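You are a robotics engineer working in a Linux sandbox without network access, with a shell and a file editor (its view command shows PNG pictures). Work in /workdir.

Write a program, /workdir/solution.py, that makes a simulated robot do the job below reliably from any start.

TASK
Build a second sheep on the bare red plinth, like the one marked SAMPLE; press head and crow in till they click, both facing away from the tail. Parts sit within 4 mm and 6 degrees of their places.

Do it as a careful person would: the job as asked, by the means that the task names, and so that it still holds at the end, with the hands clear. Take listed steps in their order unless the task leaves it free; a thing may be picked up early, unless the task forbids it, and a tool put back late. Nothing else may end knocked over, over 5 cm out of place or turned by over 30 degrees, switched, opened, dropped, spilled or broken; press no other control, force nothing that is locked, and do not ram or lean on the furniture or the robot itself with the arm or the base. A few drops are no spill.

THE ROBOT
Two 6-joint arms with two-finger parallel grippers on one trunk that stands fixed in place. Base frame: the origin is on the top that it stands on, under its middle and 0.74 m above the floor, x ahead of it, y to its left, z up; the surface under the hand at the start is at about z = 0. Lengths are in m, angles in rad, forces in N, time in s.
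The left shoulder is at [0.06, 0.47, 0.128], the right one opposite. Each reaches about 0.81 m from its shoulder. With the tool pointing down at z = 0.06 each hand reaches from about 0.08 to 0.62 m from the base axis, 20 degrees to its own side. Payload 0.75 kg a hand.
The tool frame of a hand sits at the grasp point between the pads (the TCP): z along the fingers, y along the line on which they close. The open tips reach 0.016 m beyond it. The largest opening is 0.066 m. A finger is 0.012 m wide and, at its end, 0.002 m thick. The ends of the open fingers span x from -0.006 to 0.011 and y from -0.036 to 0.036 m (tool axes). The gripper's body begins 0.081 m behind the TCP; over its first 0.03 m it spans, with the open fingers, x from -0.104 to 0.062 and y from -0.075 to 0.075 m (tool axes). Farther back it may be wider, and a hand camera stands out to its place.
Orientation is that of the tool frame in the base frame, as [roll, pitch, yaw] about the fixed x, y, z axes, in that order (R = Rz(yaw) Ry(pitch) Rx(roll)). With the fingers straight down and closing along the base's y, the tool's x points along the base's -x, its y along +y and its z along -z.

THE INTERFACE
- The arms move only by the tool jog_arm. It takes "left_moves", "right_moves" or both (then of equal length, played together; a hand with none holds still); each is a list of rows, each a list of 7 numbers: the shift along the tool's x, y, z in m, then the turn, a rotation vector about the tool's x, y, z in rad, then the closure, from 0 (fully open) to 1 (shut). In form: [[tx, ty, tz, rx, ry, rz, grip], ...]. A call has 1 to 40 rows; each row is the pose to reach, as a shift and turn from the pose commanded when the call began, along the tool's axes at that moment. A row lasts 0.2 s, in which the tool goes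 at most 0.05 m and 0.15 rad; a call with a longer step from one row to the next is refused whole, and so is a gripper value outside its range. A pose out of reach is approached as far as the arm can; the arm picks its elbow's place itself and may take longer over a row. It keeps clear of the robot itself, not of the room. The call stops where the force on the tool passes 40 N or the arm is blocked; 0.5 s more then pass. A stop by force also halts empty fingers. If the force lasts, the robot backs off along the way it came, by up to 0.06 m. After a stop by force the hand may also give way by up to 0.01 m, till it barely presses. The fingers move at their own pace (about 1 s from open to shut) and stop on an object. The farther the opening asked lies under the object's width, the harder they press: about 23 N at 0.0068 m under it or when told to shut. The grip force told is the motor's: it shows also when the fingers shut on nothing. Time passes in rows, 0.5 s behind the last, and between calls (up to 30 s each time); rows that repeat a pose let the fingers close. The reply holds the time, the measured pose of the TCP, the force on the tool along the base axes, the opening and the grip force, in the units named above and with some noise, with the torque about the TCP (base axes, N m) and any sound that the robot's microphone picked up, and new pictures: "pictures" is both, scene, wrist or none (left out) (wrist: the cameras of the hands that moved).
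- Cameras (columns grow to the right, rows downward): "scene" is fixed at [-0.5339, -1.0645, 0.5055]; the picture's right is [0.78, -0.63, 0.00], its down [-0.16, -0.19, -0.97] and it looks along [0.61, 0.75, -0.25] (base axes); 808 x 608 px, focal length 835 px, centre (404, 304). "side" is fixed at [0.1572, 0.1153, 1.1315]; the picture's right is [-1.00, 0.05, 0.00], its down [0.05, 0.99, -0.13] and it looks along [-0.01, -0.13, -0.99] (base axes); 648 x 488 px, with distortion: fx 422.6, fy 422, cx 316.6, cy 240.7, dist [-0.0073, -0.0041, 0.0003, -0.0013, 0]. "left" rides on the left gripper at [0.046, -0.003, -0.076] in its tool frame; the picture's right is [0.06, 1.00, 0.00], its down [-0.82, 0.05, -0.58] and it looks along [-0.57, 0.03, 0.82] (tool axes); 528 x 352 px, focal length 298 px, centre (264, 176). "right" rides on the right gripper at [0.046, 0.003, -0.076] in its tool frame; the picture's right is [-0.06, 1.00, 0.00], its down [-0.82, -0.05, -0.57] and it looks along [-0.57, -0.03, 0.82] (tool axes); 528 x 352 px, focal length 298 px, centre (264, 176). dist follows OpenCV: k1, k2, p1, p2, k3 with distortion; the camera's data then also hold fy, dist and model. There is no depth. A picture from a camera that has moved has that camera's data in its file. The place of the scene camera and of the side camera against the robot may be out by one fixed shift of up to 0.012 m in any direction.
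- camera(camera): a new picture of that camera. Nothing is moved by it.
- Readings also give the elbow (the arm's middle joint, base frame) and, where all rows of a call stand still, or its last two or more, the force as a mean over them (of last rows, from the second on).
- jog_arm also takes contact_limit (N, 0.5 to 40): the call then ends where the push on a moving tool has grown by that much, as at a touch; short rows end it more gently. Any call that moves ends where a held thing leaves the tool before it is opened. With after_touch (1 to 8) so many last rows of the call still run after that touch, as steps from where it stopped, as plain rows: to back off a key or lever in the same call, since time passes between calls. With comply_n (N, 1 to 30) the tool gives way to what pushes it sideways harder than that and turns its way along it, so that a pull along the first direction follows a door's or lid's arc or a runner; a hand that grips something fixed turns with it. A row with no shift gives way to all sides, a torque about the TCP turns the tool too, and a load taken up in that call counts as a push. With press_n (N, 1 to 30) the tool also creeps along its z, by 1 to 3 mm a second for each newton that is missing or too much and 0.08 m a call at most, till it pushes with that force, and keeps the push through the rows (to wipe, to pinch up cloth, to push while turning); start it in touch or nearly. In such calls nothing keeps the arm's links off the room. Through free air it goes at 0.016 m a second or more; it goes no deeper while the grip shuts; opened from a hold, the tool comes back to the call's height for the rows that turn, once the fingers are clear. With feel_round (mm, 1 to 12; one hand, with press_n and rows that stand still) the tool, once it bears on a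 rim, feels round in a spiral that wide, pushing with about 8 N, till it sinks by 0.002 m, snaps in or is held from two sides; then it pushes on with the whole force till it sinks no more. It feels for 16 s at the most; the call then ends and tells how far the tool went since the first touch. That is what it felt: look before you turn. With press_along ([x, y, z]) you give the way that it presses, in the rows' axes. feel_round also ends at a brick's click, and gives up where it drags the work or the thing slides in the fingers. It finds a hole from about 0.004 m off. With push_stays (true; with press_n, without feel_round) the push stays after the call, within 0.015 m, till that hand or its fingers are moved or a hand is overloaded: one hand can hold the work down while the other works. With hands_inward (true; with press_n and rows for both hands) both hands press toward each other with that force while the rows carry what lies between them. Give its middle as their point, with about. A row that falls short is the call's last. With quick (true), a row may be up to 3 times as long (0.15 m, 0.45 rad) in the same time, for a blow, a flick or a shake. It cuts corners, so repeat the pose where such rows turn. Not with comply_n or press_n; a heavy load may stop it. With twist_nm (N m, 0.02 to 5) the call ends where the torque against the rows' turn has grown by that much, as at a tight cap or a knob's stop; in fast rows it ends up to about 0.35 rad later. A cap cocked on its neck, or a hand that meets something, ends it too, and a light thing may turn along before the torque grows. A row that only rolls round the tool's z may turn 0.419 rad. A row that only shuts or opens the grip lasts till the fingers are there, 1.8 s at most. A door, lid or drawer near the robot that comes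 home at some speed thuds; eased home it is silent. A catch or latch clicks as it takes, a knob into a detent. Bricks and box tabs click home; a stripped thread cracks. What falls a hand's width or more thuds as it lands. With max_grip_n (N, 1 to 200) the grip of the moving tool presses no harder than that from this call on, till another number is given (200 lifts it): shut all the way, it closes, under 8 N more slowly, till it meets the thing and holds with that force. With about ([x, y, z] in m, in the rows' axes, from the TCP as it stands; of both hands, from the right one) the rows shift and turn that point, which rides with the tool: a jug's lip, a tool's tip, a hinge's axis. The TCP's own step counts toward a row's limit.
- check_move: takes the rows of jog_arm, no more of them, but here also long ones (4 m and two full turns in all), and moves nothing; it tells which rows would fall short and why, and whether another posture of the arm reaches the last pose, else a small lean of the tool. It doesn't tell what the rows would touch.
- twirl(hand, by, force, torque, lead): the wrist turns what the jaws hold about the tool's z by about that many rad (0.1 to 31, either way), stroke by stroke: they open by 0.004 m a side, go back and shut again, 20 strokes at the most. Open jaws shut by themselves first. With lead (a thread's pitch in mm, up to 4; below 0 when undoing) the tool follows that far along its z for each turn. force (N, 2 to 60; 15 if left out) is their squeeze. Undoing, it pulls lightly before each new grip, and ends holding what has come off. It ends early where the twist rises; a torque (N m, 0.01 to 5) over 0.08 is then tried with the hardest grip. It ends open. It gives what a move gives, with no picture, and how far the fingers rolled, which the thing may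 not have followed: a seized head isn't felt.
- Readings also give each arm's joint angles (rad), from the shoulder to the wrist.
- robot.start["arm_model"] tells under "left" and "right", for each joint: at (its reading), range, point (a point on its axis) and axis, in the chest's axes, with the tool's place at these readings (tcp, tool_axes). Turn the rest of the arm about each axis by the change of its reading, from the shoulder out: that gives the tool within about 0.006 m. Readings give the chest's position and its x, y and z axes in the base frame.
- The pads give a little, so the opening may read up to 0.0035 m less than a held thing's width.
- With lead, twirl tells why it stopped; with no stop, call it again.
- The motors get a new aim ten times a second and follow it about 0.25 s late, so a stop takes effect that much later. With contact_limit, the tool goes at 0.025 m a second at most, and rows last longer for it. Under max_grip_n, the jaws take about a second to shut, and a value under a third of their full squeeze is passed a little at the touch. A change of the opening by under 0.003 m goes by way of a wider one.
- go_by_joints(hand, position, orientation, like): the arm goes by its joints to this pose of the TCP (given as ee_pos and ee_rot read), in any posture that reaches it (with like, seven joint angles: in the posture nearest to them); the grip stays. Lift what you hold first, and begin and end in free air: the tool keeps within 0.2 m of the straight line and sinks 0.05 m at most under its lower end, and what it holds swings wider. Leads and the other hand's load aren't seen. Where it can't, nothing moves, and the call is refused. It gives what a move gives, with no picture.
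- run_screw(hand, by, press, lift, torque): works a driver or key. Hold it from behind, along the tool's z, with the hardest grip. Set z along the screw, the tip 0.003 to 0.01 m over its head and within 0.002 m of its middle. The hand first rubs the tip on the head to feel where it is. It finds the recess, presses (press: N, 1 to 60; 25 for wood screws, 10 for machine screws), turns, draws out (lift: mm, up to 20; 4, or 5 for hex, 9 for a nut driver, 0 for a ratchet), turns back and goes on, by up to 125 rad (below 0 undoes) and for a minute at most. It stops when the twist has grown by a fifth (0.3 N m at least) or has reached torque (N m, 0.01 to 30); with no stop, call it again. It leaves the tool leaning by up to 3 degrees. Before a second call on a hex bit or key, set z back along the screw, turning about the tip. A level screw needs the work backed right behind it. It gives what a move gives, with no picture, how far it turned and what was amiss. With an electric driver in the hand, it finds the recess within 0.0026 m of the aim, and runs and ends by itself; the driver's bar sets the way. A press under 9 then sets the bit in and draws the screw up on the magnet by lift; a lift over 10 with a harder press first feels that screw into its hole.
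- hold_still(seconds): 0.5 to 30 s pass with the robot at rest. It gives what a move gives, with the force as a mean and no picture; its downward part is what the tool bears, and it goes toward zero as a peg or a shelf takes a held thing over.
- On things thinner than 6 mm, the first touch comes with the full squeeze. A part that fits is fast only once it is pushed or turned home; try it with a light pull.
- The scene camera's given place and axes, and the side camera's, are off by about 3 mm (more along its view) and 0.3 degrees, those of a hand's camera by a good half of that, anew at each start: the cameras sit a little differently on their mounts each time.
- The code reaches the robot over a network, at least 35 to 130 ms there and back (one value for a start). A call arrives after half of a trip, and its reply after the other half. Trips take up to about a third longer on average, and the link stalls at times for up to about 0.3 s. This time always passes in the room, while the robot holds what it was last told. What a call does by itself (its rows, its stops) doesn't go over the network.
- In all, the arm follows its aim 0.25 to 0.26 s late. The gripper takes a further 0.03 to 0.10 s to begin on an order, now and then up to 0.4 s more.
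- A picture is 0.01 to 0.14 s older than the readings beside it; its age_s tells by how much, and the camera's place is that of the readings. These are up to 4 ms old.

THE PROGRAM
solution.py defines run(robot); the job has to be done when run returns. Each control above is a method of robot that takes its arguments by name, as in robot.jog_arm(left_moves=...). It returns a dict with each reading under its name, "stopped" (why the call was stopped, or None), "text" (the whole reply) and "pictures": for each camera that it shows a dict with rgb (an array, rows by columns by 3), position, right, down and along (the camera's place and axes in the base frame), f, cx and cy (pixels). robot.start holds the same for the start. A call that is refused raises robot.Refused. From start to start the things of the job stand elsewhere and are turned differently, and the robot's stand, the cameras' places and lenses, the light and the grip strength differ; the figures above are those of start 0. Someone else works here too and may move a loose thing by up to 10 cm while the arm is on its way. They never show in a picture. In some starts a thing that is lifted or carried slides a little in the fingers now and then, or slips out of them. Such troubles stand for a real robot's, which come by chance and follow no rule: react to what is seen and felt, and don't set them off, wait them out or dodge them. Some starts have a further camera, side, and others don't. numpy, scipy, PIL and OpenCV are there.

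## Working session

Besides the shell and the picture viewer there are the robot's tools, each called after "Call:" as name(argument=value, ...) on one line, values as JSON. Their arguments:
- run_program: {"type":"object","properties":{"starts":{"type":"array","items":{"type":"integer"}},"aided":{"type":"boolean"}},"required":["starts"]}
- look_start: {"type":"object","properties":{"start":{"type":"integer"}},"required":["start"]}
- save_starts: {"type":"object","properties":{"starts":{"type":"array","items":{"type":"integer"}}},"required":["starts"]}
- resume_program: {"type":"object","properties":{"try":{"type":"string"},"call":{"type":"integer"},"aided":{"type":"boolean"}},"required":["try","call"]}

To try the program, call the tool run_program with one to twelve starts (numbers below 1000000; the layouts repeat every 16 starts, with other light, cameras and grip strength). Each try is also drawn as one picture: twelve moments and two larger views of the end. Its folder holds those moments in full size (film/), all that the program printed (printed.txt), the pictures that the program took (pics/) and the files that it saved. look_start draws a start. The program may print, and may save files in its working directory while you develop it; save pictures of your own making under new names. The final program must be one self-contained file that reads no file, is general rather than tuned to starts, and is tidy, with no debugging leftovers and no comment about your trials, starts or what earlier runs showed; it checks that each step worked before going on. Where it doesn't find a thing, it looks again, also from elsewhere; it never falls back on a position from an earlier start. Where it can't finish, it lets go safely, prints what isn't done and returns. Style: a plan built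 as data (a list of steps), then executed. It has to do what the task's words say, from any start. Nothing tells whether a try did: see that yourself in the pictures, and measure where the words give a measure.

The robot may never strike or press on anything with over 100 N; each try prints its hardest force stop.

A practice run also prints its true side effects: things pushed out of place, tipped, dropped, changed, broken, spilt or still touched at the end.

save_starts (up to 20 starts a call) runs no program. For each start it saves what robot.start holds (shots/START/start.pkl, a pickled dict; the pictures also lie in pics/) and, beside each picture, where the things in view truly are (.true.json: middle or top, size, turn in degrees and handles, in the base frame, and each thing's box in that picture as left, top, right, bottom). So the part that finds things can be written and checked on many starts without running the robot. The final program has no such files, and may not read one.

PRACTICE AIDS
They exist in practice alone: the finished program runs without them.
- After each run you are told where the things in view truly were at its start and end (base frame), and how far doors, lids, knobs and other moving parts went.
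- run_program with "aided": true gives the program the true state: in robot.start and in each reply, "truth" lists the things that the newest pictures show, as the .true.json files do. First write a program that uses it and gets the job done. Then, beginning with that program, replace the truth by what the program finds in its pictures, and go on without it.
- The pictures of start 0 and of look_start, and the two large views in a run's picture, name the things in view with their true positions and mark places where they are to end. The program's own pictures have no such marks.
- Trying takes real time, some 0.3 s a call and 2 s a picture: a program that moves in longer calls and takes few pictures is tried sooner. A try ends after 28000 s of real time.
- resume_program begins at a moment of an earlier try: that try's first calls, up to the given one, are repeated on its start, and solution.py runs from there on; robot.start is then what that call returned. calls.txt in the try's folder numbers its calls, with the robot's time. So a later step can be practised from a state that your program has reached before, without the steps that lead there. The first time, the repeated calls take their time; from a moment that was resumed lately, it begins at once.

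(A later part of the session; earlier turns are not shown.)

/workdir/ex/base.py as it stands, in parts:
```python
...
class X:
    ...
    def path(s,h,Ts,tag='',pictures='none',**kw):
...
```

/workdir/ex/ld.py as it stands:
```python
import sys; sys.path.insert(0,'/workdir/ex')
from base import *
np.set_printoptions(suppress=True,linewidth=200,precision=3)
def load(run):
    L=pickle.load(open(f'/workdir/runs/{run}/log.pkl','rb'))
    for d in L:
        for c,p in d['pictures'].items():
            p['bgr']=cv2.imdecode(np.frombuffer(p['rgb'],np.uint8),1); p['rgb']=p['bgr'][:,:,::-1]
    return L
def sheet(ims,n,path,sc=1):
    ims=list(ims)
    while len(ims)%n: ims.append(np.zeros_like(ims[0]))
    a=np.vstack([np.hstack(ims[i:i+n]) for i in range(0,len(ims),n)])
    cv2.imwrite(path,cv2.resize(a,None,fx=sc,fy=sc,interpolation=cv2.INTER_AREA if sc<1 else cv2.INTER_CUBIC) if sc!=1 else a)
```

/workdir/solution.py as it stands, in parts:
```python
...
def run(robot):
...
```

Call:
run_program(starts=[11])

```text
start 11: the program ran to its end; ended at 334 s after 204 calls; force stops 0; side effects: none; picture: runs/006_start11/film.png
truly, at the start (base frame, m): red drilled plinth middle [0.189, 0.092, 0.02], turned 90.0 degrees; black dowel leg middle [0.249, 0.266, 0.048], turned -90.0 degrees; black dowel leg middle [0.301, 0.266, 0.048], turned -90.0 degrees; black dowel leg middle [0.249, 0.214, 0.048], turned -90.0 degrees; black dowel leg middle [0.301, 0.214, 0.048], turned -90.0 degrees; woolly sheep body middle [0.46, 0.243, 0.03], turned -169.0 degrees; black sheep head middle [0.297, 0.009, 0.012], turned 165.0 degrees; wooden crow middle [0.392, 0.127, 0.008], turned 33.0 degrees; yellow acorn finial middle [0.274, -0.296, 0.175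], turned -90.0 degrees; round lantern roof middle [0.305, -0.35, 0.189], turned -90.0 degrees; yellow acorn finial middle [0.367, -0.35, 0.175], turned -90.0 degrees; finished sample sheep middle [0.592, 0.058, 0.097], turned -79.0 degrees; white chimney middle [0.305, -0.35, 0.086], turned -90.0 degrees; black candle lantern middle [0.305, -0.35, 0.084], turned -90.0 degrees
truly, at the end (base frame, m): red drilled plinth middle [0.181, 0.094, 0.02], turned 87.0 degrees; black dowel leg middle [0.249, 0.266, 0.048], turned -90.0 degrees; black dowel leg middle [0.301, 0.266, 0.048], turned -90.0 degrees; black dowel leg middle [0.249, 0.214, 0.048], turned -90.0 degrees; black dowel leg middle [0.301, 0.214, 0.048], turned -90.0 degrees; woolly sheep body middle [0.46, 0.243, 0.03], turned -169.0 degrees; black sheep head middle [0.326, 0.034, 0.018], turned 116.0 degrees; wooden crow middle [0.392, 0.127, 0.008], turned 33.0 degrees; yellow acorn finial middle [0.367, -0.35, 0.175], turned -90.0 degrees; round lantern roof middle [0.305, -0.35, 0.189], turned -90.0 degrees; yellow acorn finial middle [0.274, -0.296, 0.175], turned -90.0 degrees; white chimney middle [0.305, -0.35, 0.086], turned -90.0 degrees; cracked chimney middle [0.315, -0.505, 0.062], turned -90.0 degrees; black candle lantern middle [0.305, -0.35, 0.084], turned -90.0 degrees; leaflet middle [0.634, -0.43, 0.133], turned -90.0 degrees; scrap tray middle [0.325, -0.64, 0.015], turned -90.0 degrees
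e_pos: [0.3497, -0.4014, 0.3357]
right_ee_rot: [3.14, -0.012, 3.14]
right_contact_force: [-8.8, -2.7, -9.6]
right_torque: [0.1, -0.21, 0.05]
right_finger_gap: 0.0659
right_finger_force: 0.0
right_joint angles: [0.23, -0.138, 0.0, 1.361, 0.003, 1.93, 0.234]
right_elbow: [0.0771, -0.4661, 0.4328]
chest position: [-0.0001, 0.0001, 0.128]
chest axes: [[1.0, 0.0, 0.0], [0.0, 1.0, 0.0], [0.0, 0.0, 1.0]]
_pos: [0.3496, -0.4003, 0.336]
right_ee_rot: [-3.142, -0.01, 3.141]
right_contact_force: [-7.0, -1.2, -9.5]
right_torque: [0.13, -0.23, 0.04]
right_finger_gap: 0.0659
right_finger_force: 0.0
right_joint angles: [0.234, -0.136, 0.0, 1.36, 0.003, 1.93, 0.234]
right_elbow: [0.078, -0.4659, 0.4331]
chest position: [-0.0001, 0.0001, 0.128]
chest axes: [[1.0, 0.0, 0.0], [0.0, 1.0, 0.0], [0.0, 0.0, 1.0]]
skip plinth
skip plinth
skip head
skip rack
skip rack
skip sample
['stopped', 'text', 'taken', 'pictures']
['stopped', 'text', 'taken', 'pictures']
['stopped', 'text', 'taken', 'pictures']
['stopped', 'text', 'taken', 'pictures']
0.3 0.0461 0.0 137.5
0.6 0.0259 0.0 138.7
0.8 0.013 0.0 139.7
1 0.0 26.2 140.7
0 0.0659 0.0 142.3
wall 295.40640091896057
```

```bash
cd /workdir; python3 - <<'E'
import sys; sys.path.insert(0,'ex')
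from ld import *
L=load('006_start11')
def ims(*tags): return [cv2.putText(d['pictures']['left']['bgr'].copy(),str(i),(5,20),0,.7,(0,255,255),2) for i,d in enumerate(L) if d['tag'] in tags and d['pictures']]
sheet([a[:290,100:420].copy() for a in ims('head','sample')],4,'v/a.png',1.3)
print([(i,d['tag']) for i,d in enumerate(L) if d['pictures']])
sheet(ims('other','block','rack')[:12],3,'v/b.png')
E
```

```text
[(0, 'start'), (5, 'plinth'), (6, 'plinth'), (7, 'plinth'), (8, 'plinth'), (9, 'plinth'), (10, 'head'), (11, 'head'), (12, 'head'), (13, 'head'), (14, 'head'), (15, 'head'), (16, 'head'), (17, 'head'), (19, 'block'), (20, 'block'), (21, 'block'), (23, 'rack'), (24, 'rack'), (25, 'body'), (26, 'body'), (27, 'body'), (28, 'body'), (29, 'body'), (31, 'sample'), (32, 'sample'), (33, 'sample'), (34, 'sample'), (37, 'other'), (39, 'other'), (41, 'other'), (43, 'other'), (45, 'other'), (48, 'fingers'), (49, 'fingers'), (50, 'fingers'), (51, 'fingers'), (52, 'fingers')]
```

View /workdir/v/a.png

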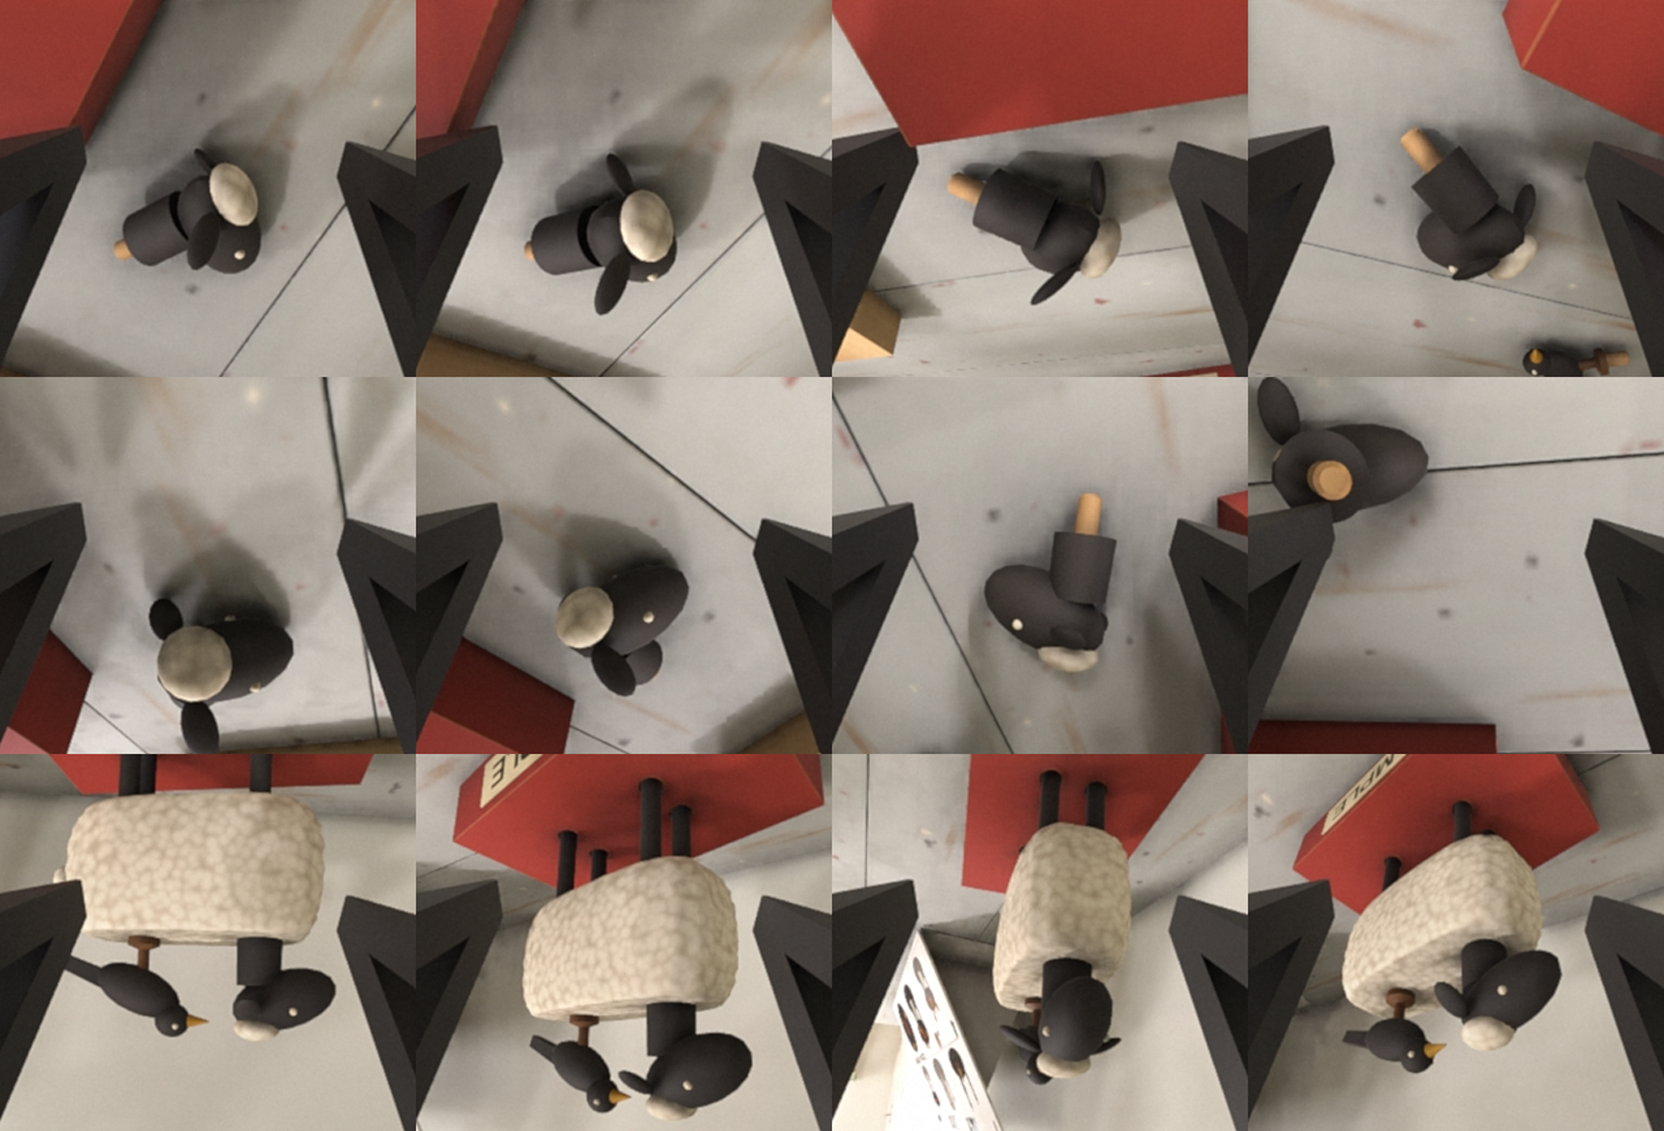

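View /workdir/v/b.png

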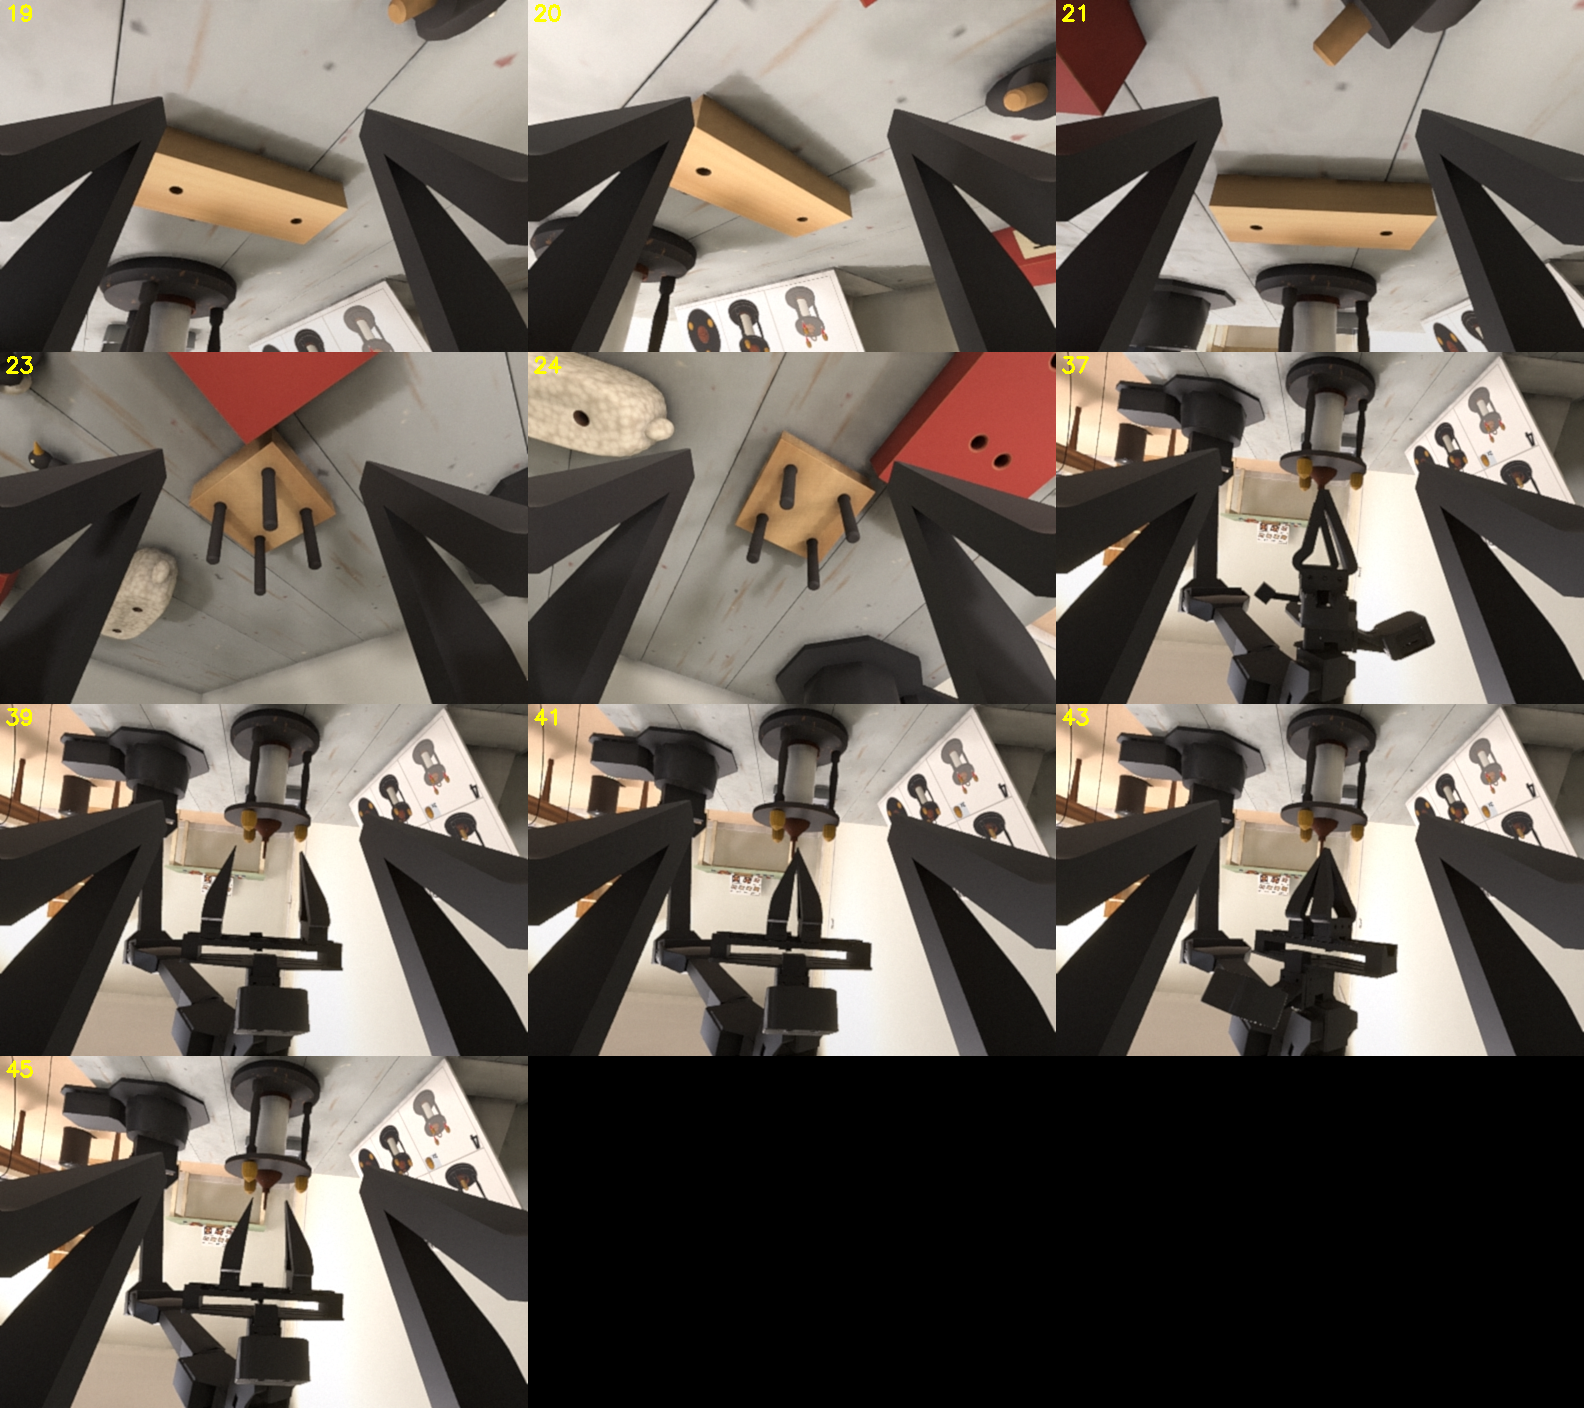

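```bash
cd /workdir; mkdir -p src
cat > src/a_geometry.py <<'E'
import itertools
from dataclasses import dataclass, field

import cv2
import numpy as np
from scipy.ndimage import map_coordinates
from scipy.spatial import ConvexHull
from scipy.spatial.transform import Rotation

MM = 0.001
DEG = np.pi / 180
UP = np.array([0.0, 0.0, 1.0])


class Setback(Exception):
    """A step did not work; it may be tried again after a new look."""


# ---------------------------------------------------------------- geometry

def turn(vector):
    return Rotation.from_rotvec(vector).as_matrix()


def rotvec(R):
    return Rotation.from_matrix(R).as_rotvec()


def rx(a):
    c, s = np.cos(a), np.sin(a)
    return np.array([[1, 0, 0], [0, c, -s], [0, s, c]])


def ry(a):
    c, s = np.cos(a), np.sin(a)
    return np.array([[c, 0, s], [0, 1, 0], [-s, 0, c]])


def rz(a):
    c, s = np.cos(a), np.sin(a)
    return np.array([[c, -s, 0], [s, c, 0], [0, 0, 1]])


def pose(R=np.eye(3), p=(0, 0, 0)):
    T = np.eye(4)
    T[:3, :3], T[:3, 3] = R, p
    return T


def shift(x=0.0, y=0.0, z=0.0):
    return pose(p=(x, y, z))


def inv(T):
    return pose(T[:3, :3].T, -T[:3, :3].T @ T[:3, 3])


def apply(T, points):
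    return np.asarray(points) @ T[:3, :3].T + T[:3, 3]


def nudge(T, v):
    """T turned by v[:3] and shifted by v[3:], in its own axes."""
    return T @ pose(turn(v[:3]), v[3:])


def between(A, B):
    """The nudge that takes A to B."""
    D = inv(A) @ B
    return np.r_[rotvec(D[:3, :3]), D[:3, 3]]


def norm(v):
    return np.linalg.norm(v, axis=-1)


def unit(v):
    return v / norm(v)[..., None]


def angle(a, b):
    return np.arctan2(norm(np.cross(a, b)), np.dot(a, b))


def wrap(a):
    return (a + np.pi) % (2 * np.pi) - np.pi


def heading(T):
    return np.arctan2(T[1, 0], T[0, 0])


def upright(T, z=0.0):
    return pose(rz(heading(T)), (T[0, 3], T[1, 3], z))


def sphere_points(n):
    k = np.arange(n) + 0.5
    z, a = 1 - 2 * k / n, k * np.pi * (3 - 5 ** 0.5)
    return np.c_[np.sqrt(1 - z * z) * np.cos(a), np.sqrt(1 - z * z) * np.sin(a), z]
E
python3 - <<'E'
import sys; sys.path.insert(0,'ex')
from ld import *
import glob
# colour statistics along a few starts' hand pictures
ims=[cv2.imread(f'shots/{s}/pics/000_left.png') for s in (0,1,2,3,5,6,8,9,12,13,14,15,18,20,22,25,27,29,30,1001)]
sheet(ims,4,'v/a.png',.75)
E
```

```text
(no output)
```

View /workdir/v/a.png

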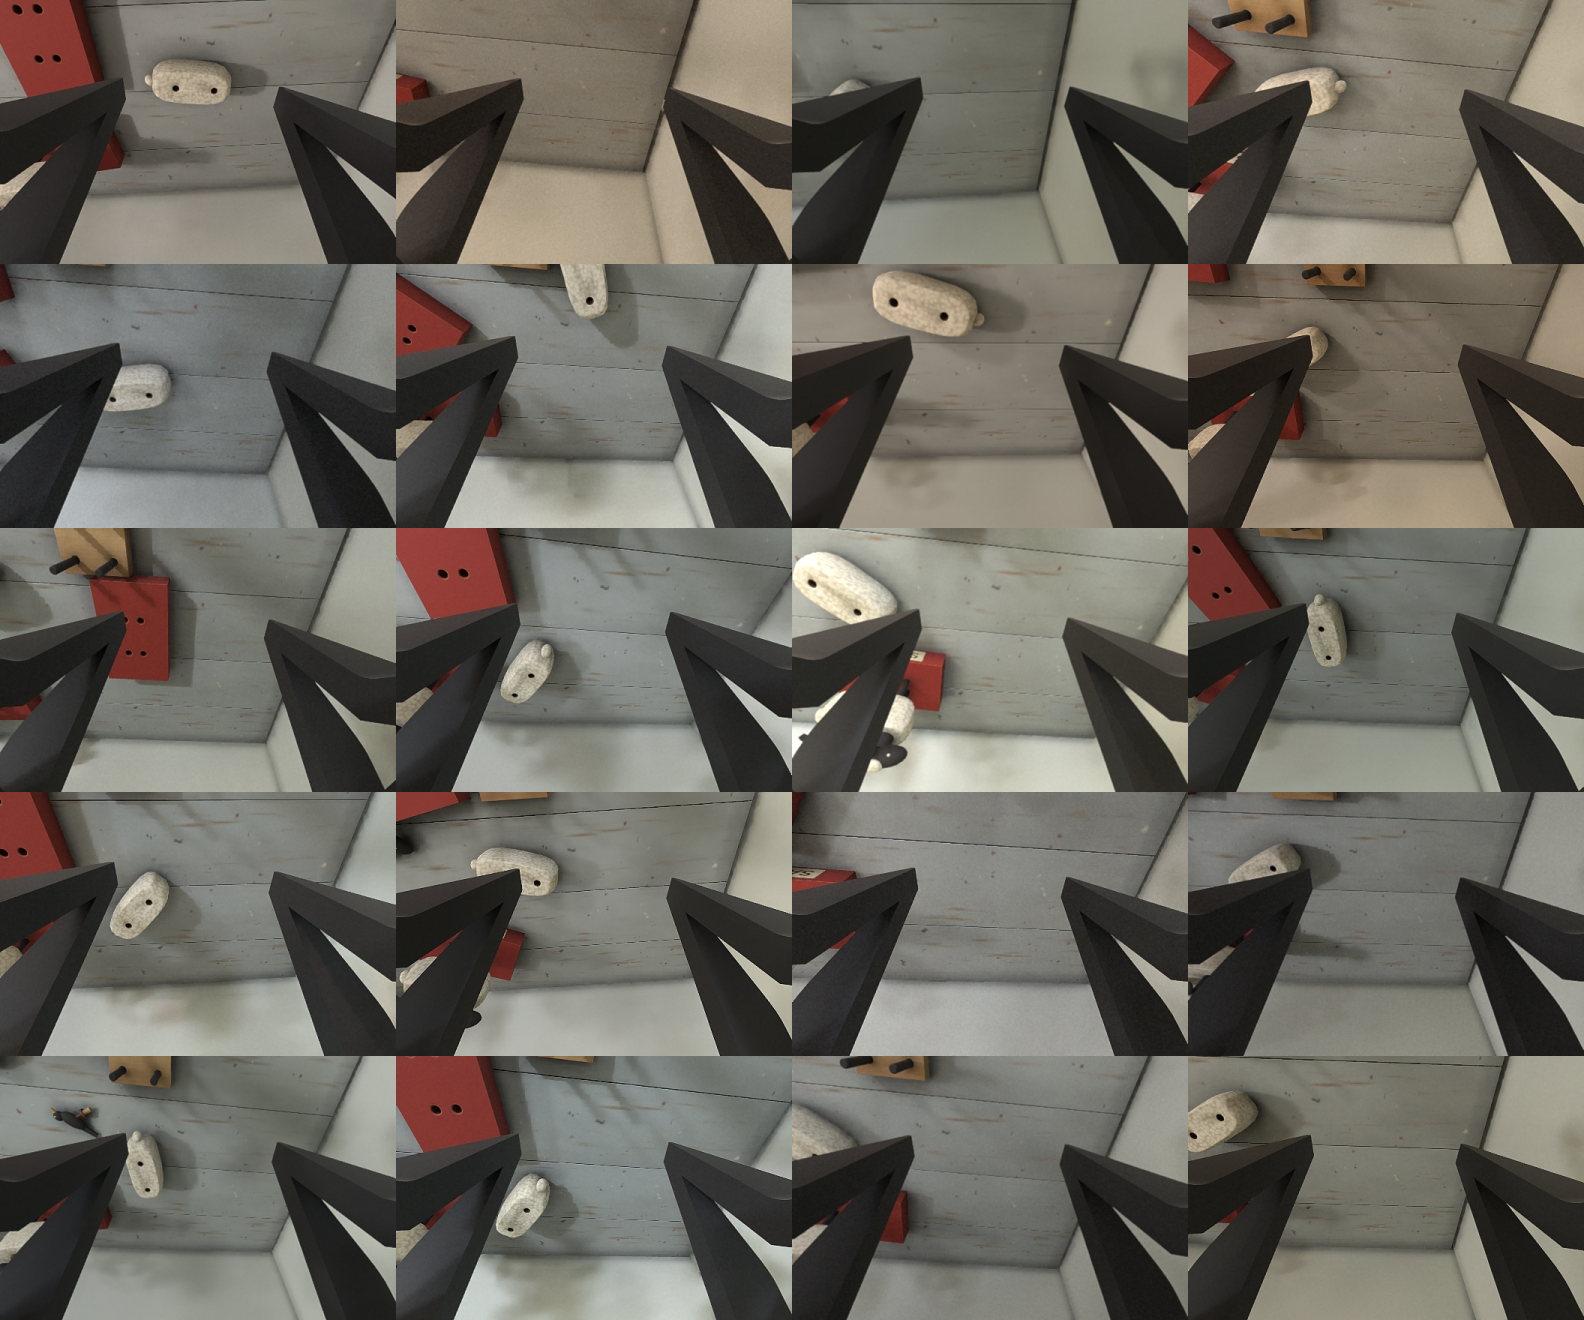

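```bash
cd /workdir; python3 - <<'E'
import sys; sys.path.insert(0,'ex')
from ld import *
L=load('006_start11')
g=lambda a:(255*(a/255.)**.6).astype(np.uint8)
A=[g(L[i]['pictures']['left']['bgr']) for i in (48,50,51)]
B=[cv2.resize(g(L[i]['pictures']['left']['bgr'][120:340,160:400]),(528,484),interpolation=cv2.INTER_CUBIC) for i in (37,39,41)]
C=[cv2.resize(g(L[i]['pictures']['left']['bgr'][80:180,a:a+150]),(528,352),interpolation=cv2.INTER_CUBIC) for i,a in ((52,60),(52,320),(50,190))]
cv2.imwrite('v/a.png',np.vstack([np.hstack(A),np.hstack(C),np.hstack(B)]))
E
```

```text
(no output)
```

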